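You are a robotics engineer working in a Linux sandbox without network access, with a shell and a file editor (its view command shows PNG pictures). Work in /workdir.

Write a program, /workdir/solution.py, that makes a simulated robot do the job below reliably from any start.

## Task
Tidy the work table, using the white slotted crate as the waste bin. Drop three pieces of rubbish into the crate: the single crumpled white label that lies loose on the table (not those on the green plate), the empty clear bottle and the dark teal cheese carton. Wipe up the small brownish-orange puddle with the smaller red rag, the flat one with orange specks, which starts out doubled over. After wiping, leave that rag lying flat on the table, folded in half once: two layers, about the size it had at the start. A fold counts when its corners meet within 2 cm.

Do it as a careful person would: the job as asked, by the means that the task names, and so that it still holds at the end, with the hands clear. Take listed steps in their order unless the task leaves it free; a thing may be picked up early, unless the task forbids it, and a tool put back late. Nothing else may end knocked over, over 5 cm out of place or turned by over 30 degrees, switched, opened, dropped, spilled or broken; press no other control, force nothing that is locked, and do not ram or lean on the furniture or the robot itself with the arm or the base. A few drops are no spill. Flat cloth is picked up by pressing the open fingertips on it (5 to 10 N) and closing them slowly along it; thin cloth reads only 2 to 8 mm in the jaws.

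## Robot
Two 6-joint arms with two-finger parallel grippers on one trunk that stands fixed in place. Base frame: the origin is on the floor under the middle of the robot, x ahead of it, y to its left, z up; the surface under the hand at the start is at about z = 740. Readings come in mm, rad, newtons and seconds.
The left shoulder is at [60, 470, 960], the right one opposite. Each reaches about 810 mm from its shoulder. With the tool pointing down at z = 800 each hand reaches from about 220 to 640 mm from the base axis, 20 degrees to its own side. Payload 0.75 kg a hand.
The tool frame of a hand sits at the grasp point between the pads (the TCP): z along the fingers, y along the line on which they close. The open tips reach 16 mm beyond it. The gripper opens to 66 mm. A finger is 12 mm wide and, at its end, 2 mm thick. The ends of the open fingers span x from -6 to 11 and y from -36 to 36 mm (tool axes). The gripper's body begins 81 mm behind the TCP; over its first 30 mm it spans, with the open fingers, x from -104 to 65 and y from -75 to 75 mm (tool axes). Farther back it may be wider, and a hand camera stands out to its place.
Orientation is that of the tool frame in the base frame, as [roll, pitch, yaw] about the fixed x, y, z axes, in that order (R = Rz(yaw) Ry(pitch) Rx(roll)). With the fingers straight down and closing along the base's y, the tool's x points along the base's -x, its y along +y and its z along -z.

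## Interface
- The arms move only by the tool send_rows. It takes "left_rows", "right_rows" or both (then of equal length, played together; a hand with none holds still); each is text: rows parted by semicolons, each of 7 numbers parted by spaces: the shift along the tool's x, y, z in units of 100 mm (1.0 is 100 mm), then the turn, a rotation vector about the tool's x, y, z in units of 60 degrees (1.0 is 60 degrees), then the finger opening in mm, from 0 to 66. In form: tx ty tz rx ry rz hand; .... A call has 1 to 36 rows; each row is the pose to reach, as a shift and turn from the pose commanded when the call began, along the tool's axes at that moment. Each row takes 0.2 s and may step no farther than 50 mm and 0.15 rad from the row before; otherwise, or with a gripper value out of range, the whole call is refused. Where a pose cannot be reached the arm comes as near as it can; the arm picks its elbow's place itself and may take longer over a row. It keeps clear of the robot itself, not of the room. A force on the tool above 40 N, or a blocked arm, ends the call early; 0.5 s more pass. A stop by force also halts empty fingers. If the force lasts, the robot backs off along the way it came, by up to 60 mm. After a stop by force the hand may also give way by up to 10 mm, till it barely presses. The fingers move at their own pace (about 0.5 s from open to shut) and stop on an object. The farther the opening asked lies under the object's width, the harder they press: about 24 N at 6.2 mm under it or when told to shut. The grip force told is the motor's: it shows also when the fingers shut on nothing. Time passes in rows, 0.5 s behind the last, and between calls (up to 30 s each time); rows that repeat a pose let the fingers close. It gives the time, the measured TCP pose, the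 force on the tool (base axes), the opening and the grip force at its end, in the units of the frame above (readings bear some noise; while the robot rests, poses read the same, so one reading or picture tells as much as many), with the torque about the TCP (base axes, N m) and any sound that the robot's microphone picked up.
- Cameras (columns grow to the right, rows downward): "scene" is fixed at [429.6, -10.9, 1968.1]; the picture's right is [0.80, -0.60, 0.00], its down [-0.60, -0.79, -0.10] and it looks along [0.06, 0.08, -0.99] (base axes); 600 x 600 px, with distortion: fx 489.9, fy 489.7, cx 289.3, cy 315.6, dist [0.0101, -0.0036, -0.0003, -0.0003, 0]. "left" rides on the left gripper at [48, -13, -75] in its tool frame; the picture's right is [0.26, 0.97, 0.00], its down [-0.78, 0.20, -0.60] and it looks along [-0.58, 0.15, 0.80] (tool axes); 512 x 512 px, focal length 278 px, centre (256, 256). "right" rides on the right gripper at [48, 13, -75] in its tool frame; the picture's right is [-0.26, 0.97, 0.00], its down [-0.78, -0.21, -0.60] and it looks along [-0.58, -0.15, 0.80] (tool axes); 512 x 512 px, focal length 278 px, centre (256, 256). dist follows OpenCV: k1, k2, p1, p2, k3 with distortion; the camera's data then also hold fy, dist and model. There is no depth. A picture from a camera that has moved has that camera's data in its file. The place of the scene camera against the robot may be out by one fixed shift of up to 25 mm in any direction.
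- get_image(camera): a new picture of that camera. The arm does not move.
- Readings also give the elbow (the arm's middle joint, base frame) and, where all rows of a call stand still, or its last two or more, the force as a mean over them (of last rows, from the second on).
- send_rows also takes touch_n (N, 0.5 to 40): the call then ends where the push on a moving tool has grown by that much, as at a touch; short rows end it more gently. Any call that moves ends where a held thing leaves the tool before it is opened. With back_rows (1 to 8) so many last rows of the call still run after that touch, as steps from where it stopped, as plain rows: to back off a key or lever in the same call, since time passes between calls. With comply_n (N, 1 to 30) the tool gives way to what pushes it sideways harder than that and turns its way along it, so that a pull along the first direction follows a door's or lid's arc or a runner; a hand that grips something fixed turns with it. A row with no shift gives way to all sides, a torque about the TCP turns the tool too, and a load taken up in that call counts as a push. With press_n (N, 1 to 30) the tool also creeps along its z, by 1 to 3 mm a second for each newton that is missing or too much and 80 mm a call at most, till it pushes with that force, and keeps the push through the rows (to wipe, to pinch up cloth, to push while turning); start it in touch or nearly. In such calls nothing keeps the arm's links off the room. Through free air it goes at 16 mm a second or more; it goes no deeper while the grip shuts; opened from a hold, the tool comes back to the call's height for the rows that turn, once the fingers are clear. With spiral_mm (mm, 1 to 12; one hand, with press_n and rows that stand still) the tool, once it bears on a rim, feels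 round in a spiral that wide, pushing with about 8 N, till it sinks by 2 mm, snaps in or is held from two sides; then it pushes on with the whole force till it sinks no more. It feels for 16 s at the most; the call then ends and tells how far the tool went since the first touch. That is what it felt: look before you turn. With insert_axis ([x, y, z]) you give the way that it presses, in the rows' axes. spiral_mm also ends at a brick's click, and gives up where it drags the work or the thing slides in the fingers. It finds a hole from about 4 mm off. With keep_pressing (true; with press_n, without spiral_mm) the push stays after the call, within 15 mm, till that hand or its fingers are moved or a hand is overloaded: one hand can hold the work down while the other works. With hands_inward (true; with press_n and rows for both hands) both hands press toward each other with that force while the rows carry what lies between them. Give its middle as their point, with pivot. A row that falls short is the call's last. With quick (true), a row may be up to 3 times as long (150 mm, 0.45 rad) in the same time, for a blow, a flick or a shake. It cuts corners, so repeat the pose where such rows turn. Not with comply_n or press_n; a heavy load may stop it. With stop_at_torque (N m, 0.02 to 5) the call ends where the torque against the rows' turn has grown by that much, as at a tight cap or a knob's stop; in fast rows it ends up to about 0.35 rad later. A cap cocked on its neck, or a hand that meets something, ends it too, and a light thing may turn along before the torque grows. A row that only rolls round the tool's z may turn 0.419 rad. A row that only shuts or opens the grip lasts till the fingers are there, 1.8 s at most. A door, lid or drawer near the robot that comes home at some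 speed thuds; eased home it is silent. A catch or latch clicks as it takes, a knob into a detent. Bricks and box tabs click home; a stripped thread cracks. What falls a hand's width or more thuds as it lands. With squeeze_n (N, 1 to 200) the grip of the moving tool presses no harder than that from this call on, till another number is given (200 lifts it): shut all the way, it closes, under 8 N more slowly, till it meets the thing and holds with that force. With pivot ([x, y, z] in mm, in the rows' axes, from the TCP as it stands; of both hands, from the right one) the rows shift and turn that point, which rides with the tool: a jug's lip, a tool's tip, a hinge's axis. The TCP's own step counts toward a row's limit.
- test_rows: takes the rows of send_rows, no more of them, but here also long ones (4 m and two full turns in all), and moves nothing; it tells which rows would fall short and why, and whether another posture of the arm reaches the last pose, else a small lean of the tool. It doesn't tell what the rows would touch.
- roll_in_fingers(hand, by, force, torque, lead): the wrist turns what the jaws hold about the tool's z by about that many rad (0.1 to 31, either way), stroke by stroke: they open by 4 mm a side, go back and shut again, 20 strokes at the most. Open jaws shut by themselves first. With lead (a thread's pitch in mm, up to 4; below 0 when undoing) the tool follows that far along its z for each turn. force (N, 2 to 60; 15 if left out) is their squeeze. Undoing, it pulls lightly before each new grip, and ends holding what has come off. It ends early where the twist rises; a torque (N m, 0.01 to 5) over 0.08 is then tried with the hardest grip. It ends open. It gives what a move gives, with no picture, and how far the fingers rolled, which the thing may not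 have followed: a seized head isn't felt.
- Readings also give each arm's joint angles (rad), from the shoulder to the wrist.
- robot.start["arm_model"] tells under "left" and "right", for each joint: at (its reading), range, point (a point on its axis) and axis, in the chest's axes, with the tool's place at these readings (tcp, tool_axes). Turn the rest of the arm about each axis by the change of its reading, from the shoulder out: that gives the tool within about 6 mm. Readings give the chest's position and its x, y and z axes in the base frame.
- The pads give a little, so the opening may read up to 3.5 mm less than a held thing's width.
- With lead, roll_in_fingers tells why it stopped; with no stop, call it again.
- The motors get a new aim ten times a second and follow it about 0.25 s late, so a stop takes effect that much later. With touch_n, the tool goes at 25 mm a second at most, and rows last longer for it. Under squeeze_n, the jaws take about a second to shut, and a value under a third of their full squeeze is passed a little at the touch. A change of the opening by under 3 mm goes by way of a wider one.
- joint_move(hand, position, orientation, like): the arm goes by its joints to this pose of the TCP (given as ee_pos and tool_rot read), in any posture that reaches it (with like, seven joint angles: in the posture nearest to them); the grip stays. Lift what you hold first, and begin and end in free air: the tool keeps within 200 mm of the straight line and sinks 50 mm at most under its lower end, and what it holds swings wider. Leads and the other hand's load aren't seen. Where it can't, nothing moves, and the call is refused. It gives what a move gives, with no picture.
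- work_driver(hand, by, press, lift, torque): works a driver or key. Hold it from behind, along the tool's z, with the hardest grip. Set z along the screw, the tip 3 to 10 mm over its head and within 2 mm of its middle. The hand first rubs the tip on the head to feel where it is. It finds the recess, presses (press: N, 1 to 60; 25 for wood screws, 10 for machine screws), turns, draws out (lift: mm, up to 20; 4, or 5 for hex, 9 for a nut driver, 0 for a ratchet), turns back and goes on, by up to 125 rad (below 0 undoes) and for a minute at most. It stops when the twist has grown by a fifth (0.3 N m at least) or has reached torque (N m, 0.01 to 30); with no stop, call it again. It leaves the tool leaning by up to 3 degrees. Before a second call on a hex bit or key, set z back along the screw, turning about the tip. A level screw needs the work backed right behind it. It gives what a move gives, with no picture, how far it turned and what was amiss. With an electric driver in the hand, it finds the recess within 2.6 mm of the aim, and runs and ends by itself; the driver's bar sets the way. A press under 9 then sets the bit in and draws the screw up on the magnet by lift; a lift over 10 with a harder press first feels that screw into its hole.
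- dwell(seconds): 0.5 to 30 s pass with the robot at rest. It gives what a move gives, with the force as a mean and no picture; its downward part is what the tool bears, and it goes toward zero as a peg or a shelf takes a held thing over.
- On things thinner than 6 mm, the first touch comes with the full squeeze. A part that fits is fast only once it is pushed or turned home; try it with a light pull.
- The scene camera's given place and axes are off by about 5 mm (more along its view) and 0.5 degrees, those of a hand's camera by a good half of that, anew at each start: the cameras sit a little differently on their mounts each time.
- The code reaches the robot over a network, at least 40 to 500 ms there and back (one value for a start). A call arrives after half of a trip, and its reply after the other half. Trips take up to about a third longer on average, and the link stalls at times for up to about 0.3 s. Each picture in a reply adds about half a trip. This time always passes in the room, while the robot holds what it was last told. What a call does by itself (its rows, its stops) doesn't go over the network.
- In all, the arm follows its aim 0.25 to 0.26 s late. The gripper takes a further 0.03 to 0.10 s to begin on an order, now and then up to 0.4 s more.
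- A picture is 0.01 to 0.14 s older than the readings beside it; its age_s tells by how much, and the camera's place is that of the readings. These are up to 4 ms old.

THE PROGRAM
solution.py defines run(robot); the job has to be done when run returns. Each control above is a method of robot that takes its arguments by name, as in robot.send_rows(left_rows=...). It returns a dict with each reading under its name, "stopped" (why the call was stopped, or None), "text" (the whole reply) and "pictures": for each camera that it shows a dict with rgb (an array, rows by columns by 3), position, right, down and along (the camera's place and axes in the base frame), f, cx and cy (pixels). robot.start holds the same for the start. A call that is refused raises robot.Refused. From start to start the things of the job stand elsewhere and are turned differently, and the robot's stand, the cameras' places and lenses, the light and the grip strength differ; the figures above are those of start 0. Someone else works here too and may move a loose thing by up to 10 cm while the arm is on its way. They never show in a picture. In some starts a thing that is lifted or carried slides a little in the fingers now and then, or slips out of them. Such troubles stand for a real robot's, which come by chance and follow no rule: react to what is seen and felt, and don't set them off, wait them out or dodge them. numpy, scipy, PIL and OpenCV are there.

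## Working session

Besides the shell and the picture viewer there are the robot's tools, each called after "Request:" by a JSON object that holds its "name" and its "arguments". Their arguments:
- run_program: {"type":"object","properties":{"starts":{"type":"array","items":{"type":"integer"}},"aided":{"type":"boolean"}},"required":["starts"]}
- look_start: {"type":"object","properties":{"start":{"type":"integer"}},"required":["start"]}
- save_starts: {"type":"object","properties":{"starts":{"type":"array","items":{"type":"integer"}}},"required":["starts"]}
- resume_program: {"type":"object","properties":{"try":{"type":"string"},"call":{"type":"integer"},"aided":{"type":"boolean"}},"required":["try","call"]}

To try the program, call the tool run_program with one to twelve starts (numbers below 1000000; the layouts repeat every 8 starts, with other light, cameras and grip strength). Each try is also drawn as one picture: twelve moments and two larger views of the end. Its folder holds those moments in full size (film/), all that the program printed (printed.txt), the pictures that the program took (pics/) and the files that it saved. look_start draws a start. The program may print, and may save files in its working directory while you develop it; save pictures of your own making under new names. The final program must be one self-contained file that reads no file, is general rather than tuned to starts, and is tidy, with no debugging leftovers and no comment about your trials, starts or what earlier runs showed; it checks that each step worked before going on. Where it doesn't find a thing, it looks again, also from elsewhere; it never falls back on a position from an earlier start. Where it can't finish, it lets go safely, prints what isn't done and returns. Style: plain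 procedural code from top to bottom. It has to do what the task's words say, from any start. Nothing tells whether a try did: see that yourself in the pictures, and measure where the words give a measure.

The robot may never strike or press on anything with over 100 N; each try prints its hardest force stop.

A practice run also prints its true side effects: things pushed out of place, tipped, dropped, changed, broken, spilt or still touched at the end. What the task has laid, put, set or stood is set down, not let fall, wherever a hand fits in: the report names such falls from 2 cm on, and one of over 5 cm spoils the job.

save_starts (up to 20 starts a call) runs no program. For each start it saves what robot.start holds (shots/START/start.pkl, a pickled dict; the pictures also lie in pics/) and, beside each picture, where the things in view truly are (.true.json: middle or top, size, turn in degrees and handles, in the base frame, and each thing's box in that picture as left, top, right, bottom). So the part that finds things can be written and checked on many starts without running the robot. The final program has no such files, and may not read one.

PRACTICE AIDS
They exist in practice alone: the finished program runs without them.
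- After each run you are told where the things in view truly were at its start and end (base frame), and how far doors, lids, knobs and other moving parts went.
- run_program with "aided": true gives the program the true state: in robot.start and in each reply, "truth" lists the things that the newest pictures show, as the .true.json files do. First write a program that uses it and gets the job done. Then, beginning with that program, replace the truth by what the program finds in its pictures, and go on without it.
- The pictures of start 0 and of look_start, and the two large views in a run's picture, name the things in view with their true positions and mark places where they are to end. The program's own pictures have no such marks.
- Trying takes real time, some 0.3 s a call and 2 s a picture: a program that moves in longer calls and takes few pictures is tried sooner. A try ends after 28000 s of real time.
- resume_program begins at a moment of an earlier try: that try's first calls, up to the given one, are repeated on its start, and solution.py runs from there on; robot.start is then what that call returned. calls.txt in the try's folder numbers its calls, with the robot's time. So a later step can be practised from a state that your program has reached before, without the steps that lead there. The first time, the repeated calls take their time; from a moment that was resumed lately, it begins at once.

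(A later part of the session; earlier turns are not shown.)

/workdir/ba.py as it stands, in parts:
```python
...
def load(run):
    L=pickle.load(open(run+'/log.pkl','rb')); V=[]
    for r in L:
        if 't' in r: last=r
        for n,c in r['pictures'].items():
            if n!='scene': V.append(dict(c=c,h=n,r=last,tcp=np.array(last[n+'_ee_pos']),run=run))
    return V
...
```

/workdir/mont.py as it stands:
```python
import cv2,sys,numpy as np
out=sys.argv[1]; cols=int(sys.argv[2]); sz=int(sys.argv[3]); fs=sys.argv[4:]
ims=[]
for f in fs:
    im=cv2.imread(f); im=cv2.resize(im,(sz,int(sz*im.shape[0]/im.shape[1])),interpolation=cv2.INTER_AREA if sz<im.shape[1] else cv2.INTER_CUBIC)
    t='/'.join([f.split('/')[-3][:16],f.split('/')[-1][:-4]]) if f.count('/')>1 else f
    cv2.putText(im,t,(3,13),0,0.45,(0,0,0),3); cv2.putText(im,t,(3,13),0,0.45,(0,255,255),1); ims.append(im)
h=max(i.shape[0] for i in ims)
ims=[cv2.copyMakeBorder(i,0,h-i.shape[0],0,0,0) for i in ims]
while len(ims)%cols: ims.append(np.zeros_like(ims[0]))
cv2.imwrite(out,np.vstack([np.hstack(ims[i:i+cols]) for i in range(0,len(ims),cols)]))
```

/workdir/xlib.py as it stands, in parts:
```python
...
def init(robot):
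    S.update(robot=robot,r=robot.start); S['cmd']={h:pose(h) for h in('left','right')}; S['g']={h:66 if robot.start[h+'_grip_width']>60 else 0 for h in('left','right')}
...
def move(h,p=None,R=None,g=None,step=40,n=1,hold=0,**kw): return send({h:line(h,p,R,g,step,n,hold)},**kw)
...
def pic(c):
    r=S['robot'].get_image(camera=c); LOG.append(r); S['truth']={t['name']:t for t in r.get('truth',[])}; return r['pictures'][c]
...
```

Request:
{"name": "run_program", "arguments": {"starts": [0,8,3,11], "aided": true}}

```text
start 0: the program ran to its end; ended at 203 s after 130 calls; force stops 6, the hardest at 59 N; side effects: spoilt label on the floor; picture: runs/008_start0/film.png
truly, at the start (base frame, mm): crumpled label middle [360.0, 200.0, 742.0], its own corners [[342.0, 220.0, 740.0], [338.0, 184.0, 742.0], [378.0, 180.0, 742.0], [382.0, 216.0, 740.0]], 100% lying open; slotted crate middle [785.0, 331.0, 812.0], turned -6.0 degrees; empty bottle middle [432.0, 248.0, 817.0], turned -44.0 degrees; cheese carton middle [320.0, 100.0, 757.0], turned -90.0 degrees; small rag middle [380.0, -20.0, 742.0], its own corners [[278.0, -24.0, 740.0], [300.0, -20.0, 743.0], [465.0, -64.0, 744.0], [446.0, -92.0, 740.0]], 69% lying open; white work table top [588.0, -83.0, 740.0], turned -90.0 degrees; bottle cap middle [432.0, 248.0, 888.0], turned -44.0 degrees; paper label middle [542.0, -141.0, 751.0], its own corners [[557.0, -165.0, 745.0], [565.0, -126.0, 748.0], [528.0, -119.0, 762.0], [518.0, -157.0, 753.0]], 100% lying open; paper label middle [526.0, -175.0, 750.0], its own corners [[505.0, -192.0, 756.0], [510.0, -152.0, 756.0], [548.0, -157.0, 746.0], [543.0, -197.0, 745.0]], 100% lying open; paper label middle [540.0, -151.0, 751.0], its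 own corners [[516.0, -141.0, 761.0], [552.0, -126.0, 752.0], [566.0, -162.0, 746.0], [528.0, -177.0, 749.0]], 100% lying open; glue cap middle [461.0, -271.0, 753.0], turned -56.0 degrees; paper label middle [537.0, -206.0, 748.0], its own corners [[516.0, -188.0, 753.0], [520.0, -228.0, 753.0], [559.0, -223.0, 746.0], [554.0, -184.0, 743.0]], 100% lying open; paper label middle [581.0, -115.0, 750.0], its own corners [[608.0, -107.0, 750.0], [573.0, -89.0, 759.0], [554.0, -123.0, 751.0], [589.0, -141.0, 743.0]], 100% lying open; bottle cap middle [690.0, -64.0, 888.0], turned -94.0 degrees; paper label middle [585.0, -125.0, 749.0], its own corners [[605.0, -106.0, 751.0], [604.0, -145.0, 744.0], [564.0, -144.0, 746.0], [566.0, -105.0, 754.0]], 100% lying open; paper label middle [554.0, -193.0, 745.0], its own corners [[566.0, -219.0, 744.0], [529.0, -205.0, 750.0], [543.0, -167.0, 746.0], [580.0, -182.0, 743.0]], 100% lying open
truly, at the end (base frame, mm): slotted crate middle [785.0, 331.0, 812.0], turned -6.0 degrees; empty bottle middle [777.0, 359.0, 769.0], turned 135.0 degrees; cheese carton middle [364.0, 108.0, 757.0], turned -74.0 degrees; small rag middle [347.0, -10.0, 750.0], its own corners [[351.0, 37.0, 775.0], [360.0, 32.0, 767.0], [295.0, -69.0, 746.0], [285.0, -40.0, 756.0]], 43% lying open; white work table top [588.0, -83.0, 740.0], turned -90.0 degrees; paper label middle [542.0, -141.0, 751.0], its own corners [[557.0, -165.0, 745.0], [565.0, -126.0, 748.0], [528.0, -119.0, 762.0], [518.0, -157.0, 753.0]], 100% lying open; paper label middle [540.0, -151.0, 751.0], its own corners [[516.0, -141.0, 761.0], [552.0, -126.0, 752.0], [566.0, -162.0, 746.0], [528.0, -177.0, 749.0]], 100% lying open; paper label middle [526.0, -175.0, 750.0], its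 own corners [[505.0, -192.0, 756.0], [510.0, -152.0, 756.0], [548.0, -157.0, 746.0], [543.0, -197.0, 745.0]], 100% lying open; glue cap middle [461.0, -271.0, 753.0], turned -56.0 degrees; paper label middle [581.0, -115.0, 750.0], its own corners [[608.0, -107.0, 750.0], [573.0, -89.0, 759.0], [554.0, -123.0, 751.0], [589.0, -141.0, 743.0]], 100% lying open; paper label middle [537.0, -206.0, 748.0], its own corners [[516.0, -188.0, 753.0], [520.0, -228.0, 753.0], [559.0, -223.0, 746.0], [554.0, -184.0, 743.0]], 100% lying open; paper label middle [585.0, -125.0, 749.0], its own corners [[605.0, -106.0, 751.0], [604.0, -145.0, 744.0], [564.0, -144.0, 746.0], [566.0, -105.0, 754.0]], 100% lying open; paper label middle [567.0, -169.0, 746.0], its own corners [[545.0, -187.0, 746.0], [585.0, -191.0, 744.0], [589.0, -151.0, 745.0], [549.0, -148.0, 749.0]], 100% lying open; paper label middle [554.0, -193.0, 745.0], its own corners [[566.0, -219.0, 744.0], [529.0, -205.0, 750.0], [543.0, -167.0, 746.0], [580.0, -182.0, 743.0]], 100% lying open; paper label middle [545.0, -218.0, 748.0], its own corners [[521.0, -204.0, 751.0], [531.0, -242.0, 753.0], [569.0, -233.0, 746.0], [559.0, -194.0, 745.0]], 100% lying open; paper label middle [590.0, -153.0, 746.0], its own corners [[610.0, -172.0, 744.0], [609.0, -132.0, 747.0], [569.0, -133.0, 748.0], [570.0, -173.0, 746.0]], 100% lying open
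imit at 48 N (the readings are from after the stop); the commanded pose is now the measured one {'stops so far': '4, the hardest at 59 N', 'stopped in row 1 (left hand)': 'the force on the tool passed its limit at 48 N (the readings are from after the stop); the commanded pose is now the measured one'}
  left 152.5 {} [319.1  -8.6 805.6] F [-1.0, 1.1, 3.7] g 0.0 stopped in row 1 (left hand): the force on the tool passed its limit at 48 N (the readings are from after the stop); the commanded pose is now the measured one {'stops so far': '5, the hardest at 59 N', 'stopped in row 1 (left hand)': 'the force on the tool passed its limit at 48 N (the readings are from after the stop); the commanded pose is now the measured one'}
  left 153.7 {} [322.8 -15.3 813.9] F [-2.0, 0.6, 0.7] g 0.0 stopped in row 2 (left hand): the force on the tool passed its limit at 48 N (the readings are from after the stop); the commanded pose is now the measured one {'stops so far': '6, the hardest at 59 N', 'stopped in row 2 (left hand)': 'the force on the tool passed its limit at 48 N (the readings are from after the stop); the commanded pose is now the measured one'}
  left 160.2 {'press_n': 5, 'insert_axis': [np.float64(-0.6156614753256584), np.float64(6.81066498587246e-17), np.float64(0.7880107536067217)]} [326.2 -19.9 815.2] F [-5.1, 6.4, 10.6] g 0.0 None {'stops so far': '6, the hardest at 59 N'}
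pinned corners [[351, 38, 777], [359, 33, 768], [325, -82, 748], [298, -66, 751]] gaps [13.  31.5] top 777.0 open 0.47
 pressed right 1 [348.6 -80.4 758.6]
  right 171.2 {'press_n': 3} [348.5 -80.2 758.7] F [-5.7, -7.5, 8.3] g 2.1 None {'stops so far': '6, the hardest at 59 N'}
pinched corners [[351, 37, 777], [359, 32, 768], [333, -80, 742], [312, -57, 740]] gaps [13.  31.2] top 777.0 open 0.43
half corners [[351, 37, 776], [360, 32, 767], [317, -70, 745], [296, -42, 749]] gaps [13.7 35.2] top 776.0 open 0.39
pulled corners [[351, 37, 775], [360, 32, 767], [302, -62, 745], [290, -27, 743]] gaps [13.  37.1] top 775.0 open 0.38
pulled corners [[351, 37, 775], [360, 32, 767], [302, -62, 745], [290, -26, 743]] gaps [13. 38.] top 775.0 open 0.38
open corners [[351, 37, 775], [360, 32, 767], [300, -71, 747], [285, -35, 757]] gaps [13.  40.3] top 775.0 open 0.41
up corners [[351, 37, 775], [360, 32, 767], [295, -69, 746], [285, -40, 756]] gaps [13.  32.3] top 775.0 open 0.43
end corners [[351, 37, 775], [360, 32, 767], [295, -69, 746], [285, -40, 756]] gaps [13.  32.3] top 775.0 open 0.43

start 8: the program ran to its end; ended at 210 s after 130 calls; force stops 5, the hardest at 55 N; side effects: none; picture: runs/008_start8/film.png
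truly, at the start (base frame, mm): crumpled label middle [360.0, 200.0, 742.0], its own corners [[342.0, 220.0, 740.0], [338.0, 183.0, 742.0], [378.0, 180.0, 742.0], [382.0, 216.0, 740.0]], 100% lying open; slotted crate middle [785.0, 331.0, 812.0], turned -6.0 degrees; empty bottle middle [432.0, 248.0, 817.0], turned -44.0 degrees; cheese carton middle [320.0, 100.0, 757.0], turned -90.0 degrees; small rag middle [380.0, -20.0, 742.0], its own corners [[278.0, -24.0, 740.0], [300.0, -20.0, 743.0], [465.0, -64.0, 744.0], [446.0, -92.0, 740.0]], 69% lying open; white work table top [587.0, -84.0, 740.0], turned -90.0 degrees; bottle cap middle [432.0, 248.0, 888.0], turned -44.0 degrees; paper label middle [542.0, -142.0, 751.0], its own corners [[557.0, -165.0, 745.0], [565.0, -126.0, 748.0], [528.0, -120.0, 762.0], [518.0, -157.0, 753.0]], 100% lying open; paper label middle [526.0, -175.0, 750.0], its own corners [[505.0, -192.0, 756.0], [510.0, -153.0, 756.0], [548.0, -157.0, 746.0], [543.0, -197.0, 745.0]], 100% lying open; paper label middle [540.0, -152.0, 751.0], its own corners [[516.0, -141.0, 761.0], [552.0, -126.0, 752.0], [566.0, -163.0, 746.0], [528.0, -177.0, 749.0]], 100% lying open; glue cap middle [461.0, -271.0, 753.0], turned -57.0 degrees; paper label middle [537.0, -206.0, 748.0], its own corners [[516.0, -188.0, 753.0], [520.0, -228.0, 753.0], [559.0, -224.0, 746.0], [554.0, -184.0, 743.0]], 100% lying open; paper label middle [581.0, -115.0, 750.0], its own corners [[608.0, -107.0, 750.0], [573.0, -89.0, 759.0], [554.0, -123.0, 751.0], [589.0, -141.0, 743.0]], 100% lying open; bottle cap middle [690.0, -64.0, 888.0], turned -94.0 degrees; paper label middle [565.0, -163.0, 745.0], its own corners [[575.0, -189.0, 744.0], [591.0, -152.0, 744.0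], [554.0, -137.0, 749.0], [539.0, -174.0, 748.0]], 100% lying open; paper label middle [585.0, -125.0, 749.0], its own corners [[605.0, -106.0, 751.0], [604.0, -145.0, 744.0], [564.0, -144.0, 746.0], [566.0, -105.0, 754.0]], 100% lying open
truly, at the end (base frame, mm): crumpled label middle [356.0, 205.0, 742.0], its own corners [[335.0, 222.0, 740.0], [337.0, 185.0, 742.0], [377.0, 188.0, 743.0], [374.0, 225.0, 740.0]], 100% lying open; slotted crate middle [785.0, 331.0, 812.0], turned -6.0 degrees; empty bottle middle [733.0, 391.0, 769.0], turned -128.0 degrees; cheese carton middle [374.0, 97.0, 757.0], turned -84.0 degrees; small rag middle [343.0, -10.0, 750.0], its own corners [[347.0, 32.0, 772.0], [363.0, 27.0, 779.0], [282.0, -64.0, 744.0], [294.0, -67.0, 743.0]], 43% lying open; white work table top [587.0, -84.0, 740.0], turned -90.0 degrees; paper label middle [542.0, -142.0, 751.0], its own corners [[557.0, -165.0, 745.0], [565.0, -126.0, 748.0], [528.0, -120.0, 762.0], [518.0, -157.0, 753.0]], 100% lying open; paper label middle [540.0, -152.0, 751.0], its own corners [[516.0, -141.0, 761.0], [552.0, -126.0, 752.0], [566.0, -163.0, 746.0], [528.0, -177.0, 749.0]], 100% lying open; paper label middle [526.0, -175.0, 750.0], its own corners [[505.0, -192.0, 756.0], [510.0, -153.0, 756.0], [548.0, -157.0, 746.0], [543.0, -197.0, 745.0]], 100% lying open; glue cap middle [461.0, -271.0, 753.0], turned -57.0 degrees; paper label middle [581.0, -115.0, 750.0], its own corners [[608.0, -107.0, 750.0], [573.0, -89.0, 759.0], [554.0, -123.0, 751.0], [589.0, -141.0, 743.0]], 100% lying open; paper label middle [537.0, -206.0, 748.0], its own corners [[516.0, -188.0, 753.0], [520.0, -228.0, 753.0], [559.0, -224.0, 746.0], [554.0, -184.0, 743.0]], 100% lying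 open; paper label middle [565.0, -163.0, 745.0], its own corners [[575.0, -189.0, 744.0], [591.0, -152.0, 744.0], [554.0, -137.0, 749.0], [539.0, -174.0, 748.0]], 100% lying open; paper label middle [585.0, -125.0, 749.0], its own corners [[605.0, -106.0, 751.0], [604.0, -145.0, 744.0], [564.0, -144.0, 746.0], [566.0, -105.0, 754.0]], 100% lying open; paper label middle [567.0, -169.0, 746.0], its own corners [[545.0, -187.0, 746.0], [585.0, -191.0, 744.0], [589.0, -151.0, 745.0], [549.0, -148.0, 749.0]], 100% lying open; paper label middle [554.0, -193.0, 745.0], its own corners [[566.0, -219.0, 744.0], [529.0, -205.0, 750.0], [543.0, -168.0, 746.0], [580.0, -182.0, 743.0]], 100% lying open
at 40 N (the readings are from after the stop); the commanded pose is now the measured one {'stops so far': '3, the hardest at 50 N', 'stopped in row 1 (left hand)': 'the force on the tool passed its limit at 40 N (the readings are from after the stop); the commanded pose is now the measured one'}
  left 160.1 {} [311.8  -9.9 801.3] F [-0.6, 1.2, -0.5] g 0.0 stopped in row 1 (left hand): the force on the tool passed its limit at 55 N (the readings are from after the stop); the commanded pose is now the measured one {'stops so far': '4, the hardest at 55 N', 'stopped in row 1 (left hand)': 'the force on the tool passed its limit at 55 N (the readings are from after the stop); the commanded pose is now the measured one'}
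  left 161.4 {} [318.2 -14.8 808.3] F [-0.4, -1.2, 2.4] g 0.0 stopped in row 1 (left hand): the force on the tool passed its limit at 40 N (the readings are from after the stop); the commanded pose is now the measured one {'stops so far': '5, the hardest at 55 N', 'stopped in row 1 (left hand)': 'the force on the tool passed its limit at 40 N (the readings are from after the stop); the commanded pose is now the measured one'}
  left 168.2 {'press_n': 5, 'insert_axis': [np.float64(-0.6156614753256584), np.float64(5.583109033125972e-17), np.float64(0.7880107536067219)]} [321.5 -19.1 809.5] F [-4.7, 7.1, 12.5] g 0.0 None {'stops so far': '5, the hardest at 55 N'}
pinned corners [[347, 34, 775], [363, 27, 781], [325, -81, 744], [296, -67, 744]] gaps [18.5 32.2] top 784.0 open 0.47
 pressed right 1 [346.2 -82.4 758.8]
  right 179.8 {'press_n': 3} [345.6 -81.9 758.8] F [-5.9, -8.3, 8.9] g 1.3 None {'stops so far': '5, the hardest at 55 N'}
pinched corners [[346, 33, 775], [362, 26, 781], [334, -82, 741], [304, -62, 750]] gaps [18.5 37.2] top 784.0 open 0.44
half corners [[346, 32, 774], [362, 26, 780], [320, -75, 743], [295, -66, 745]] gaps [18.1 26.6] top 783.0 open 0.43
pulled corners [[347, 32, 772], [362, 26, 779], [302, -66, 747], [294, -67, 744]] gaps [17.6  8.6] top 782.0 open 0.41
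pulled corners [[347, 32, 772], [362, 26, 779], [302, -66, 747], [294, -67, 744]] gaps [17.6  8.6] top 782.0 open 0.41
open corners [[347, 32, 772], [363, 27, 779], [283, -65, 744], [294, -68, 743]] gaps [18.2 11.4] top 782.0 open 0.43
up corners [[347, 32, 772], [363, 27, 779], [283, -65, 744], [294, -68, 743]] gaps [18.2 11.4] top 782.0 open 0.43
end corners [[347, 32, 772], [363, 27, 779], [282, -64, 744], [294, -67, 743]] gaps [18.2 12.4] top 782.0 open 0.43

start 3: the program crashed; ended at 84 s after 48 calls; force stops 0; side effects: none; picture: runs/008_start3/film.png
truly, at the start (base frame, mm): crumpled label middle [360.0, 200.0, 742.0], its own corners [[342.0, 220.0, 740.0], [338.0, 184.0, 742.0], [378.0, 180.0, 742.0], [382.0, 216.0, 740.0]], 100% lying open; slotted crate middle [751.0, 328.0, 812.0], turned -99.0 degrees; empty bottle middle [443.0, 228.0, 817.0], turned -32.0 degrees; cheese carton middle [320.0, 100.0, 757.0], turned -90.0 degrees; small rag middle [380.0, -20.0, 742.0], its own corners [[278.0, -24.0, 740.0], [300.0, -20.0, 743.0], [465.0, -64.0, 744.0], [446.0, -92.0, 740.0]], 69% lying open; white work table top [588.0, -83.0, 740.0], turned -90.0 degrees; bottle cap middle [443.0, 228.0, 888.0], turned -32.0 degrees; paper label middle [526.0, -175.0, 750.0], its own corners [[505.0, -192.0, 756.0], [510.0, -152.0, 756.0], [548.0, -157.0, 746.0], [543.0, -197.0, 745.0]], 100% lying open; paper label middle [542.0, -141.0, 751.0], its own corners [[557.0, -165.0, 745.0], [565.0, -126.0, 748.0], [528.0, -119.0, 762.0], [518.0, -157.0, 753.0]], 100% lying open; paper label middle [540.0, -151.0, 751.0], its own corners [[516.0, -141.0, 761.0], [552.0, -126.0, 752.0], [566.0, -162.0, 746.0], [528.0, -177.0, 749.0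]], 100% lying open; glue cap middle [461.0, -271.0, 753.0], turned -56.0 degrees; paper label middle [537.0, -206.0, 748.0], its own corners [[516.0, -188.0, 753.0], [520.0, -228.0, 753.0], [559.0, -223.0, 746.0], [554.0, -184.0, 743.0]], 100% lying open; paper label middle [581.0, -115.0, 750.0], its own corners [[608.0, -107.0, 750.0], [573.0, -89.0, 759.0], [554.0, -123.0, 751.0], [589.0, -141.0, 743.0]], 100% lying open; paper label middle [565.0, -163.0, 745.0], its own corners [[575.0, -189.0, 744.0], [591.0, -152.0, 744.0], [554.0, -137.0, 749.0], [539.0, -174.0, 748.0]], 100% lying open; paper label middle [554.0, -193.0, 745.0], its own corners [[566.0, -219.0, 744.0], [529.0, -205.0, 750.0], [543.0, -167.0, 746.0], [580.0, -182.0, 743.0]], 100% lying open; paper label middle [545.0, -218.0, 748.0], its own corners [[521.0, -204.0, 751.0], [531.0, -242.0, 753.0], [569.0, -233.0, 746.0], [559.0, -194.0, 745.0]], 100% lying open
truly, at the end (base frame, mm): crumpled label middle [759.0, 330.0, 751.0], its own corners [[774.0, 310.0, 747.0], [781.0, 337.0, 745.0], [743.0, 347.0, 751.0], [737.0, 324.0, 745.0]], 76% lying open; slotted crate middle [751.0, 328.0, 812.0], turned -99.0 degrees; empty bottle middle [632.0, 328.0, 769.0], turned -107.0 degrees; cheese carton middle [319.0, 101.0, 757.0], turned -88.0 degrees; small rag middle [380.0, -20.0, 742.0], its own corners [[278.0, -24.0, 740.0], [300.0, -20.0, 743.0], [465.0, -64.0, 744.0], [446.0, -92.0, 740.0]], 69% lying open; white work table top [588.0, -83.0, 740.0], turned -90.0 degrees; glue cap middle [461.0, -271.0, 753.0], turned -56.0 degrees; large rag middle [320.0, -520.0, 751.0], its own corners [[279.0, -423.0, 740.0], [336.0, -616.0, 740.0], [389.0, -595.0, 740.0], [337.0, -420.0, 740.0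]], 43% lying open; paper label middle [537.0, -206.0, 748.0], its own corners [[516.0, -188.0, 753.0], [520.0, -228.0, 753.0], [559.0, -223.0, 746.0], [554.0, -184.0, 743.0]], 100% lying open; paper label middle [526.0, -175.0, 750.0], its own corners [[505.0, -192.0, 756.0], [510.0, -152.0, 756.0], [548.0, -157.0, 746.0], [543.0, -197.0, 745.0]], 100% lying open; paper label middle [545.0, -218.0, 748.0], its own corners [[521.0, -204.0, 751.0], [531.0, -242.0, 753.0], [569.0, -233.0, 746.0], [559.0, -194.0, 745.0]], 100% lying open; paper label middle [553.0, -232.0, 749.0], its own corners [[565.0, -207.0, 746.0], [528.0, -219.0, 752.0], [542.0, -256.0, 757.0], [578.0, -244.0, 746.0]], 100% lying open; paper label middle [556.0, -237.0, 748.0], its own corners [[583.0, -243.0, 744.0], [562.0, -210.0, 743.0], [529.0, -231.0, 751.0], [551.0, -265.0, 753.0]], 100% lying open; paper label middle [554.0, -193.0, 745.0], its own corners [[566.0, -219.0, 744.0], [529.0, -205.0, 750.0], [543.0, -167.0, 746.0], [580.0, -182.0, 743.0]], 100% lying open; paper label middle [540.0, -151.0, 751.0], its own corners [[516.0, -141.0, 761.0], [552.0, -126.0, 752.0], [566.0, -162.0, 746.0], [528.0, -177.0, 749.0]], 100% lying open; paper label middle [542.0, -141.0, 751.0], its own corners [[557.0, -165.0, 745.0], [565.0, -126.0, 748.0], [528.0, -119.0, 762.0], [518.0, -157.0, 753.0]], 100% lying open
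  left 24.4 {'press_n': 6, 'insert_axis': [np.float64(-0.34202014332566877), np.float64(-1.564176446218233e-16), np.float64(0.9396926207859083)]} [360.4 189.  755.1] F [1.1, -7.5, 11.2] g 1.4 None {}
 lifted 1.4
  left 37.0 {} [684.3 337.6 911.2] F [3.4, -1.0, 5.1] g 1.4 None {}
  left 61.6 {} [443.6 229.1 882.9] F [3.8, -3.1, -0.4] g 29.0 None {}
 lifted 29.0
  left 69.6 {} [667.1 366.5 929.5] F [24.8, -3.8, 1.1] g 29.0 None {}
Traceback (most recent call last):
  File "solution.py", line 90, in run
    rubbish(T,k); h='right'
    ~~~~~~~^^^^^
  File "solution.py", line 83, in rubbish
    c=np.array(T['cheese carton']['centre'][:2]); move(h,np.r_[c,900],down(-90+1.4),66); goto(h,np.r_[c,803]); pic(h); goto(h,np.r_[c,764],step=8); move(h,g=0,n=2,hold=3,v=True); drop(T,900,-40)
                                                                                                                       ~~~~^^^^^^^^^^^^^^^^^^^^^^^
  File "solution.py", line 30, in goto
    move(h,p,R,g,**kw)
    ~~~~^^^^^^^^^^^^^^
  File "solution.py", line 27, in move
    def move(h,p=None,R=None,g=None,step=40,n=1,hold=0,**kw): return send({h:line(h,p,R,g,step,n,hold)},**kw)
                                                                     ~~~~^^^^^^^^^^^^^^^^^^^^^^^^^^^^^^^^^^^^
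  File "solution.py", line 15, in send
    r=S['robot'].send_rows(**{h+'_rows':rowtext(h,ps) for h,ps in paths.items()},**kw); S['r']=r; LOG.append(r)
Refused: rows must be text of numbers, spaces and semicolons

start 11: the program crashed; ended at 90 s after 48 calls; force stops 0; side effects: none; picture: runs/008_start11/film.png
truly, at the start (base frame, mm): crumpled label middle [360.0, 200.0, 742.0], its own corners [[342.0, 220.0, 740.0], [338.0, 183.0, 742.0], [378.0, 180.0, 742.0], [382.0, 216.0, 740.0]], 100% lying open; slotted crate middle [751.0, 328.0, 812.0], turned -99.0 degrees; empty bottle middle [443.0, 228.0, 817.0], turned -32.0 degrees; cheese carton middle [320.0, 100.0, 757.0], turned -90.0 degrees; small rag middle [380.0, -20.0, 742.0], its own corners [[278.0, -24.0, 740.0], [300.0, -20.0, 743.0], [465.0, -64.0, 744.0], [446.0, -92.0, 740.0]], 69% lying open; white work table top [587.0, -84.0, 740.0], turned -90.0 degrees; bottle cap middle [443.0, 228.0, 888.0], turned -32.0 degrees; glue cap middle [461.0, -271.0, 753.0], turned -57.0 degrees; paper label middle [526.0, -175.0, 750.0], its own corners [[505.0, -192.0, 756.0], [510.0, -153.0, 756.0], [548.0, -157.0, 746.0], [543.0, -197.0, 745.0]], 100% lying open; paper label middle [542.0, -142.0, 751.0], its own corners [[557.0, -165.0, 745.0], [565.0, -126.0, 748.0], [528.0, -120.0, 762.0], [518.0, -157.0, 753.0]], 100% lying open; paper label middle [540.0, -152.0, 751.0], its own corners [[516.0, -141.0, 761.0], [552.0, -126.0, 752.0], [566.0, -163.0, 746.0], [528.0, -177.0, 749.0]], 100% lying open; paper label middle [537.0, -206.0, 748.0], its own corners [[516.0, -188.0, 753.0], [520.0, -228.0, 753.0], [559.0, -224.0, 746.0], [554.0, -184.0, 743.0]], 100% lying open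; paper label middle [565.0, -163.0, 745.0], its own corners [[575.0, -189.0, 744.0], [591.0, -152.0, 744.0], [554.0, -137.0, 749.0], [539.0, -174.0, 748.0]], 100% lying open; paper label middle [545.0, -219.0, 748.0], its own corners [[521.0, -204.0, 751.0], [531.0, -243.0, 753.0], [569.0, -233.0, 746.0], [559.0, -194.0, 745.0]], 100% lying open; paper label middle [581.0, -115.0, 750.0], its own corners [[608.0, -107.0, 750.0], [573.0, -89.0, 759.0], [554.0, -123.0, 751.0], [589.0, -141.0, 743.0]], 100% lying open; paper label middle [554.0, -193.0, 745.0], its own corners [[566.0, -219.0, 744.0], [529.0, -205.0, 750.0], [543.0, -168.0, 746.0], [580.0, -182.0, 743.0]], 100% lying open
truly, at the end (base frame, mm): slotted crate middle [751.0, 328.0, 812.0], turned -99.0 degrees; empty bottle middle [634.0, 406.0, 769.0], turned -136.0 degrees; cheese carton middle [321.0, 93.0, 757.0], turned -92.0 degrees; small rag middle [380.0, -20.0, 742.0], its own corners [[278.0, -24.0, 740.0], [300.0, -20.0, 743.0], [465.0, -64.0, 744.0], [446.0, -92.0, 740.0]], 69% lying open; white work table top [587.0, -84.0, 740.0], turned -90.0 degrees; glue cap middle [461.0, -271.0, 753.0], turned -57.0 degrees; large rag middle [320.0, -520.0, 751.0], its own corners [[279.0, -423.0, 740.0], [336.0, -616.0, 740.0], [389.0, -596.0, 740.0], [337.0, -421.0, 740.0]], 43% lying open; paper label middle [537.0, -206.0, 748.0], its own corners [[516.0, -188.0, 753.0], [520.0, -228.0, 753.0], [559.0, -224.0, 746.0], [554.0, -184.0, 743.0]], 100% lying open; paper label middle [526.0, -175.0, 750.0], its own corners [[505.0, -192.0, 756.0], [510.0, -153.0, 756.0], [548.0, -157.0, 746.0], [543.0, -197.0, 745.0]], 100% lying open; paper label middle [545.0, -219.0, 748.0], its own corners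 [[521.0, -204.0, 751.0], [531.0, -243.0, 753.0], [569.0, -233.0, 746.0], [559.0, -194.0, 745.0]], 100% lying open; paper label middle [553.0, -232.0, 749.0], its own corners [[565.0, -207.0, 746.0], [528.0, -219.0, 752.0], [542.0, -256.0, 757.0], [578.0, -245.0, 746.0]], 100% lying open; paper label middle [556.0, -237.0, 748.0], its own corners [[583.0, -244.0, 744.0], [562.0, -210.0, 743.0], [529.0, -231.0, 751.0], [551.0, -265.0, 753.0]], 100% lying open; paper label middle [554.0, -193.0, 745.0], its own corners [[566.0, -219.0, 744.0], [529.0, -205.0, 750.0], [543.0, -168.0, 746.0], [580.0, -182.0, 743.0]], 100% lying open; paper label middle [540.0, -152.0, 751.0], its own corners [[516.0, -141.0, 761.0], [552.0, -126.0, 752.0], [566.0, -163.0, 746.0], [528.0, -177.0, 749.0]], 100% lying open; paper label middle [542.0, -142.0, 751.0], its own corners [[557.0, -165.0, 745.0], [565.0, -126.0, 748.0], [528.0, -120.0, 762.0], [518.0, -157.0, 753.0]], 100% lying open; paper strip middle [551.0, -431.0, 740.0], its own corners [[562.0, -424.0, 741.0], [522.0, -434.0, 740.0], [524.0, -441.0, 740.0], [578.0, -431.0, 741.0]], 100% lying open
  left 26.2 {'press_n': 6, 'insert_axis': [np.float64(-0.34202014332566877), np.float64(-1.564176446218233e-16), np.float64(0.9396926207859083)]} [359.1 192.8 755.9] F [-1.9, 3.1, 11.7] g 1.6 None {}
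 lifted 1.6
  left 39.2 {} [681.2 339.2 907.3] F [8.1, -2.4, 4.3] g 1.6 None {}
  left 66.0 {} [444.4 230.1 884.4] F [14.8, -10.0, 1.3] g 29.1 None {}
 lifted 29.1
  left 74.0 {} [672.1 365.  933.6] F [25.6, -4.2, -0.3] g 29.1 None {}
Traceback (most recent call last):
  File "solution.py", line 90, in run
    rubbish(T,k); h='right'
    ~~~~~~~^^^^^
  File "solution.py", line 83, in rubbish
    c=np.array(T['cheese carton']['centre'][:2]); move(h,np.r_[c,900],down(-90+1.4),66); goto(h,np.r_[c,803]); pic(h); goto(h,np.r_[c,764],step=8); move(h,g=0,n=2,hold=3,v=True); drop(T,900,-40)
                                                                                                                       ~~~~^^^^^^^^^^^^^^^^^^^^^^^
  File "solution.py", line 30, in goto
    move(h,p,R,g,**kw)
    ~~~~^^^^^^^^^^^^^^
  File "solution.py", line 27, in move
    def move(h,p=None,R=None,g=None,step=40,n=1,hold=0,**kw): return send({h:line(h,p,R,g,step,n,hold)},**kw)
                                                                     ~~~~^^^^^^^^^^^^^^^^^^^^^^^^^^^^^^^^^^^^
  File "solution.py", line 15, in send
    r=S['robot'].send_rows(**{h+'_rows':rowtext(h,ps) for h,ps in paths.items()},**kw); S['r']=r; LOG.append(r)
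Refused: rows must be text of numbers, spaces and semicolons
```

```bash
cd /workdir; n=$(ls runs | tail -1 | cut -c1-3); for d in runs/${n}_*; do echo $d; cut -c1-170 $d/printed.txt | head -12; done
```

```text
runs/008_start0
  left 24.0 {'press_n': 6, 'insert_axis': [np.float64(0.573576436351046), np.float64(-1.0235337969848125e-16), np.float64(0.8191520442889919)]} [355.2 196.  757.4] F [-2.
 lifted 1.5
  left 34.6 {} [695.1 324.2 908.6] F [4.7, -1.0, 5.2] g 1.5 None {}
  left 53.0 {} [433.3 248.1 886. ] F [-0.7, 0.8, 3.8] g 29.7 None {}
 lifted 29.7
  left 60.0 {} [699.2 364.4 929.1] F [21.7, -4.2, 1.9] g 29.7 None {}
  left 76.4 {} [310.2  59.5 793.4] F [-6.5, 11.9, 1.4] g 65.7 stopped in row 2 (left hand): the force on the tool passed its limit at 46 N (the readings are from after th
  left 78.4 {} [317.5  70.4 792.6] F [-6.6, 11.0, 1.8] g 65.7 stopped in row 2 (left hand): the force on the tool passed its limit at 59 N (the readings are from after th
  left 90.6 {} [330.8  73.8 790.6] F [-3.3, -2.0, 26.4] g 45.3 None {'stops so far': '2, the hardest at 59 N'}
 lifted 0.0
  left 99.7 {} [719.6 319.2 898.3] F [5.0, 0.0, 4.6] g 0.0 None {'stops so far': '2, the hardest at 59 N'}
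 pressed right 1 [394.6 -33.1 758.6]
runs/008_start11
  left 26.2 {'press_n': 6, 'insert_axis': [np.float64(-0.34202014332566877), np.float64(-1.564176446218233e-16), np.float64(0.9396926207859083)]} [359.1 192.8 755.9] F [-
 lifted 1.6
  left 39.2 {} [681.2 339.2 907.3] F [8.1, -2.4, 4.3] g 1.6 None {}
  left 66.0 {} [444.4 230.1 884.4] F [14.8, -10.0, 1.3] g 29.1 None {}
 lifted 29.1
  left 74.0 {} [672.1 365.  933.6] F [25.6, -4.2, -0.3] g 29.1 None {}
Traceback (most recent call last):
  File "solution.py", line 90, in run
runs/008_start3
  left 24.4 {'press_n': 6, 'insert_axis': [np.float64(-0.34202014332566877), np.float64(-1.564176446218233e-16), np.float64(0.9396926207859083)]} [360.4 189.  755.1] F [1
 lifted 1.4
  left 37.0 {} [684.3 337.6 911.2] F [3.4, -1.0, 5.1] g 1.4 None {}
  left 61.6 {} [443.6 229.1 882.9] F [3.8, -3.1, -0.4] g 29.0 None {}
 lifted 29.0
  left 69.6 {} [667.1 366.5 929.5] F [24.8, -3.8, 1.1] g 29.0 None {}
Traceback (most recent call last):
  File "solution.py", line 90, in run
runs/008_start8
  left 22.2 {'press_n': 6, 'insert_axis': [np.float64(0.573576436351046), np.float64(-1.0235337969848125e-16), np.float64(0.8191520442889919)]} [356.1 193.7 759.6] F [-1.
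 lifted 0.0
  left 33.5 {} [693.3 322.3 911.4] F [3.7, 0.1, 5.7] g 0.0 None {}
  left 53.4 {} [432.8 248.2 885. ] F [-8.9, 4.4, 0.5] g 29.5 None {}
 lifted 29.5
  left 60.8 {} [695.6 363.5 932.2] F [19.4, -2.6, 1.7] g 29.5 None {}
  left 78.6 {} [310.   56.5 792.9] F [-7.7, 11.7, 1.2] g 65.5 stopped in row 2 (left hand): the force on the tool passed its limit at 41 N (the readings are from after th
  left 80.8 {} [318.   68.6 792.6] F [-6.8, 11.2, 2.2] g 65.5 stopped in row 2 (left hand): the force on the tool passed its limit at 50 N (the readings are from after th
  left 93.1 {} [333.5  71.9 790.4] F [-0.1, -4.4, 25.9] g 53.1 None {'stops so far': '2, the hardest at 50 N'}
 lifted 0.0
  left 102.3 {} [720.3 313.5 901.2] F [0.7, 0.5, 4.5] g 0.0 None {'stops so far': '2, the hardest at 50 N'}
 pressed right 1 [395.3 -32.8 758.4]
```

```bash
cd /workdir
python3 - <<'E'
import pickle,numpy as np
np.set_printoptions(suppress=True,precision=2)
from scipy.spatial.transform import Rotation as Rot
L=pickle.load(open('runs/008_start0/log.pkl','rb'))
for i,r in enumerate(L[:44]):
    if 't' in r and i>13: print(i,r['t'],r['left_ee_pos'],Rot.from_euler('xyz',r['left_tool_rot']).as_matrix()[:,2],[k[:150] for k in r if not k.startswith(('left_','right_','chest','left j','stops so')) and k not in('t','text','truth','pictures','stopped')])
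    elif 't' not in r: print(i,[(t['name'],t['centre']) for t in r['truth'] if t['name']=='crumpled label'])
E
sed -n 40,48p runs/008_start3/calls.txt | tr '\n' ';'; python3 mont.py v/a.png 4 380 $(ls runs/008_start0/pics/*left.png | sed -n 2,5p) $(ls runs/008_start3/pics/*left.png | sed -n 2,5p)
```

```text
1 [('crumpled label', [360.0, 200.0, 742.0])]
7 [('crumpled label', [360.0, 200.0, 742.0])]
13 [('crumpled label', [362.0, 204.0, 801.0])]
14 26.5 [325.9, 187.5, 827.9] [ 0.47  0.34 -0.81] []
15 29.2 [326.1, 186.0, 1064.8] [ 0.47  0.34 -0.81] []
16 32.6 [694.1, 325.0, 1070.6] [ 0.56 -0.07 -0.83] ['left hand out of reach, approached as far as the arm can']
17 34.6 [695.1, 324.2, 908.6] [ 0.57 -0.07 -0.82] []
18 36.6 [694.9, 324.1, 907.7] [ 0.56 -0.07 -0.82] []
19 38.0 [695.6, 325.1, 1052.8] [ 0.57 -0.07 -0.82] []
20 40.7 [297.5, 251.5, 1052.3] [-0.  0. -1.] []
21 42.1 [394.3, 213.2, 969.7] [-0. -0. -1.] []
22 43.1 [398.0, 209.8, 929.3] [ 0.01 -0.01 -1.  ] []
23 44.1 [427.1, 248.7, 912.2] [ 0.01 -0.01 -1.  ] []
24 44.8 [431.6, 250.1, 910.8] [ 0.   -0.01 -1.  ] []
25 45.6 [432.8, 249.4, 914.2] [ 0.   -0.01 -1.  ] []
26 46.4 [432.6, 248.2, 914.9] [ 0.   -0.01 -1.  ] []
27 [('crumpled label', [-973.0, -2056.0, 22.0])]
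28 48.3 [399.3, 209.9, 897.9] [ 0.   -0.01 -1.  ] []
29 49.3 [427.6, 248.5, 885.9] [ 0.01 -0.01 -1.  ] []
30 50.1 [429.9, 250.2, 882.7] [ 0.   -0.01 -1.  ] []
31 50.9 [432.6, 248.6, 885.1] [ 0.   -0.01 -1.  ] []
32 53.0 [433.3, 248.1, 886.0] [ 0.   -0.01 -1.  ] []
33 55.2 [401.5, 210.0, 1061.9] [-0.02  0.01 -1.  ] []
34 58.2 [698.2, 365.2, 1072.3] [ 0.56 -0.07 -0.83] []
35 60.0 [699.2, 364.4, 929.1] [ 0.54 -0.07 -0.84] []
36 61.3 [698.6, 365.0, 926.4] [ 0.54 -0.07 -0.84] []
37 62.5 [699.1, 365.5, 1056.4] [ 0.57 -0.07 -0.82] []
38 65.3 [297.7, 251.4, 1052.7] [-0.  0. -1.] []
39 68.2 [298.1, 58.2, 908.4] [ 0.    0.01 -1.  ] []
40 69.4 [299.8, 52.2, 816.0] [ 0.01 -0.   -1.  ] []
41 70.4 [311.7, 97.2, 792.4] [-0.    0.01 -1.  ] []
42 71.2 [318.4, 107.8, 793.3] [-0.02  0.02 -1.  ] []
43 72.0 [321.6, 104.3, 802.0] [-0.02  0.03 -1.  ] []
40 75.5 s send_rows;41 78.7 s send_rows;42 79.8 s send_rows;43 80.8 s send_rows;44 81.8 s send_rows;45 82.7 s send_rows;46 83.7 s send_rows;47 84.0 s get_image;
```

View /workdir/v/a.png

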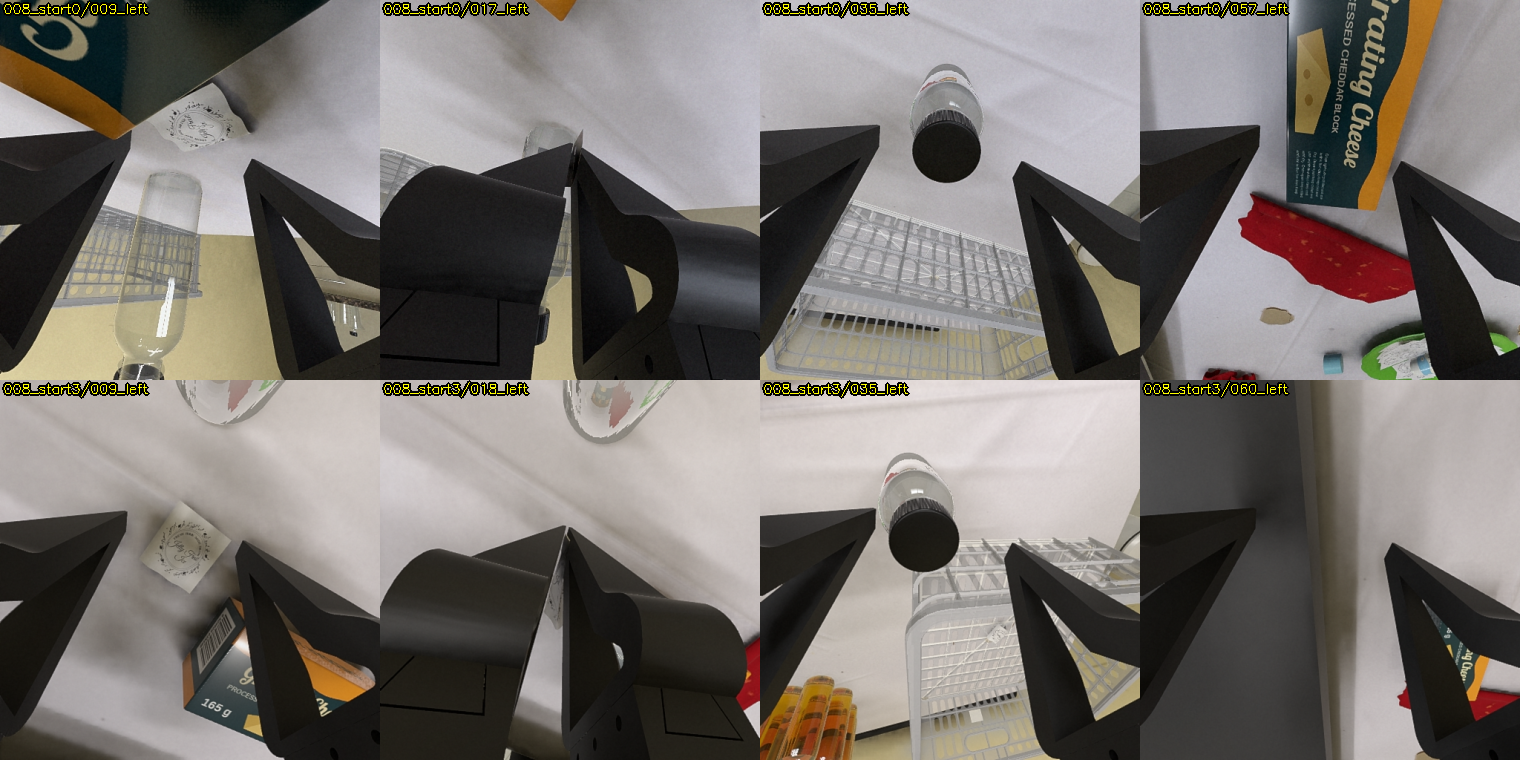

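```bash
cd /workdir; sed -n 14,21p runs/008_start0/calls.txt; cat > x.py <<'E'
def run(robot):
    init(robot); h='left'
    def lab(tag):
        pic(h); t=S['truth'].get('crumpled label'); print(tag,S['r']['left_grip_width'],t and (t['centre'],t['own_corners']))
    lab('held')
    for g in (4,8,14,30,66): move(h,g=g,n=2); lab(g)
    robot.dwell(seconds=2); lab('wait')
E
cat xlib.py x.py > solution.py
```

```text
14 25.6 s get_image
15 26.5 s send_rows
16 29.2 s send_rows
17 32.6 s send_rows
18 34.6 s send_rows
19 36.6 s send_rows
20 38.0 s send_rows
21 40.7 s send_rows
```

Request:
{"name": "resume_program", "arguments": {"try": "runs/008_start0", "call": 18, "aided": true}}

```text
start 0: the program ran to its end; ended at 47 s after 13 calls; force stops 0; side effects: none; picture: runs/009_start0/film.png
truly, at the start (base frame, mm): crumpled label middle [360.0, 200.0, 742.0], its own corners [[342.0, 220.0, 740.0], [338.0, 184.0, 742.0], [378.0, 180.0, 742.0], [382.0, 216.0, 740.0]], 100% lying open; slotted crate middle [785.0, 331.0, 812.0], turned -6.0 degrees; empty bottle middle [432.0, 248.0, 817.0], turned -44.0 degrees; cheese carton middle [320.0, 100.0, 757.0], turned -90.0 degrees; small rag middle [380.0, -20.0, 742.0], its own corners [[278.0, -24.0, 740.0], [300.0, -20.0, 743.0], [465.0, -64.0, 744.0], [446.0, -92.0, 740.0]], 69% lying open; white work table top [588.0, -83.0, 740.0], turned -90.0 degrees; bottle cap middle [432.0, 248.0, 888.0], turned -44.0 degrees; paper label middle [542.0, -141.0, 751.0], its own corners [[557.0, -165.0, 745.0], [565.0, -126.0, 748.0], [528.0, -119.0, 762.0], [518.0, -157.0, 753.0]], 100% lying open; paper label middle [526.0, -175.0, 750.0], its own corners [[505.0, -192.0, 756.0], [510.0,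 -152.0, 756.0], [548.0, -157.0, 746.0], [543.0, -197.0, 745.0]], 100% lying open; paper label middle [540.0, -151.0, 751.0], its own corners [[516.0, -141.0, 761.0], [552.0, -126.0, 752.0], [566.0, -162.0, 746.0], [528.0, -177.0, 749.0]], 100% lying open; glue cap middle [461.0, -271.0, 753.0], turned -56.0 degrees; paper label middle [537.0, -206.0, 748.0], its own corners [[516.0, -188.0, 753.0], [520.0, -228.0, 753.0], [559.0, -223.0, 746.0], [554.0, -184.0, 743.0]], 100% lying open; paper label middle [581.0, -115.0, 750.0], its own corners [[608.0, -107.0, 750.0], [573.0, -89.0, 759.0], [554.0, -123.0, 751.0], [589.0, -141.0, 743.0]], 100% lying open; bottle cap middle [690.0, -64.0, 888.0], turned -94.0 degrees; paper label middle [585.0, -125.0, 749.0], its own corners [[605.0, -106.0, 751.0], [604.0, -145.0, 744.0], [564.0, -144.0, 746.0], [566.0, -105.0, 754.0]], 100% lying open; paper label middle [554.0, -193.0, 745.0], its own corners [[566.0, -219.0, 744.0], [529.0, -205.0, 750.0], [543.0, -167.0, 746.0], [580.0, -182.0, 743.0]], 100% lying open
truly, at the end (base frame, mm): slotted crate middle [785.0, 331.0, 812.0], turned -6.0 degrees; empty bottle middle [432.0, 248.0, 817.0], turned -44.0 degrees; cheese carton middle [316.0, 107.0, 757.0], turned -80.0 degrees; small rag middle [380.0, -20.0, 742.0], its own corners [[278.0, -24.0, 740.0], [300.0, -20.0, 743.0], [465.0, -64.0, 744.0], [446.0, -92.0, 740.0]], 69% lying open; white work table top [588.0, -83.0, 740.0], turned -90.0 degrees; bottle cap middle [432.0, 248.0, 888.0], turned -44.0 degrees; glue cap middle [461.0, -271.0, 753.0], turned -56.0 degrees; large rag middle [320.0, -520.0, 751.0], its own corners [[279.0, -423.0, 740.0], [336.0, -616.0, 740.0], [389.0, -595.0, 740.0], [337.0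, -420.0, 740.0]], 43% lying open; bottle cap middle [769.0, 0.0, 888.0], turned 25.0 degrees; bottle cap middle [822.0, 15.0, 888.0], turned -102.0 degrees; drink bottle middle [769.0, 0.0, 817.0], turned 25.0 degrees; drink bottle middle [822.0, 15.0, 817.0], turned -102.0 degrees; paper label middle [537.0, -206.0, 748.0], its own corners [[516.0, -188.0, 753.0], [520.0, -228.0, 753.0], [559.0, -223.0, 746.0], [554.0, -184.0, 743.0]], 100% lying open; paper label middle [526.0, -175.0, 750.0], its own corners [[505.0, -192.0, 756.0], [510.0, -152.0, 756.0], [548.0, -157.0, 746.0], [543.0, -197.0, 745.0]], 100% lying open; paper label middle [545.0, -218.0, 748.0], its own corners [[521.0, -204.0, 751.0], [531.0, -242.0, 753.0], [569.0, -233.0, 746.0], [559.0, -194.0, 745.0]], 100% lying open; paper label middle [553.0, -232.0, 749.0], its own corners [[565.0, -207.0, 746.0], [528.0, -219.0, 752.0], [542.0, -256.0, 757.0], [578.0, -244.0, 746.0]], 100% lying open
held 1.5 ([702.0, 320.0, 897.0], [[686.0, 326.0, 889.0], [684.0, 324.0, 898.0], [700.0, 309.0, 891.0], [719.0, 312.0, 887.0]])
4 3.6 ([705.0, 321.0, 888.0], [[687.0, 324.0, 880.0], [686.0, 322.0, 889.0], [706.0, 306.0, 882.0], [725.0, 318.0, 877.0]])
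8 8.4 ([701.0, 320.0, 786.0], [[690.0, 316.0, 804.0], [699.0, 304.0, 797.0], [696.0, 311.0, 774.0], [695.0, 333.0, 769.0]])
14 13.5 ([314.0, 316.0, 1262.0], [[299.0, 298.0, 1258.0], [324.0, 296.0, 1269.0], [333.0, 333.0, 1261.0], [298.0, 331.0, 1253.0]])
30 29.7 ([-227.0, -1110.0, 1718.0], [[-215.0, -1099.0, 1701.0], [-219.0, -1128.0, 1703.0], [-232.0, -1124.0, 1740.0], [-232.0, -1090.0, 1728.0]])
66 65.7 ([-723.0, -2402.0, 1162.0], [[-742.0, -2389.0, 1159.0], [-743.0, -2413.0, 1168.0], [-708.0, -2421.0, 1157.0], [-708.0, -2387.0, 1154.0]])
wait 65.7 ([-1877.0, -178.0, 1448.0], [[-1896.0, -193.0, 1445.0], [-1859.0, -191.0, 1448.0], [-1875.0, -159.0, 1433.0], [-1880.0, -169.0, 1469.0]])
```

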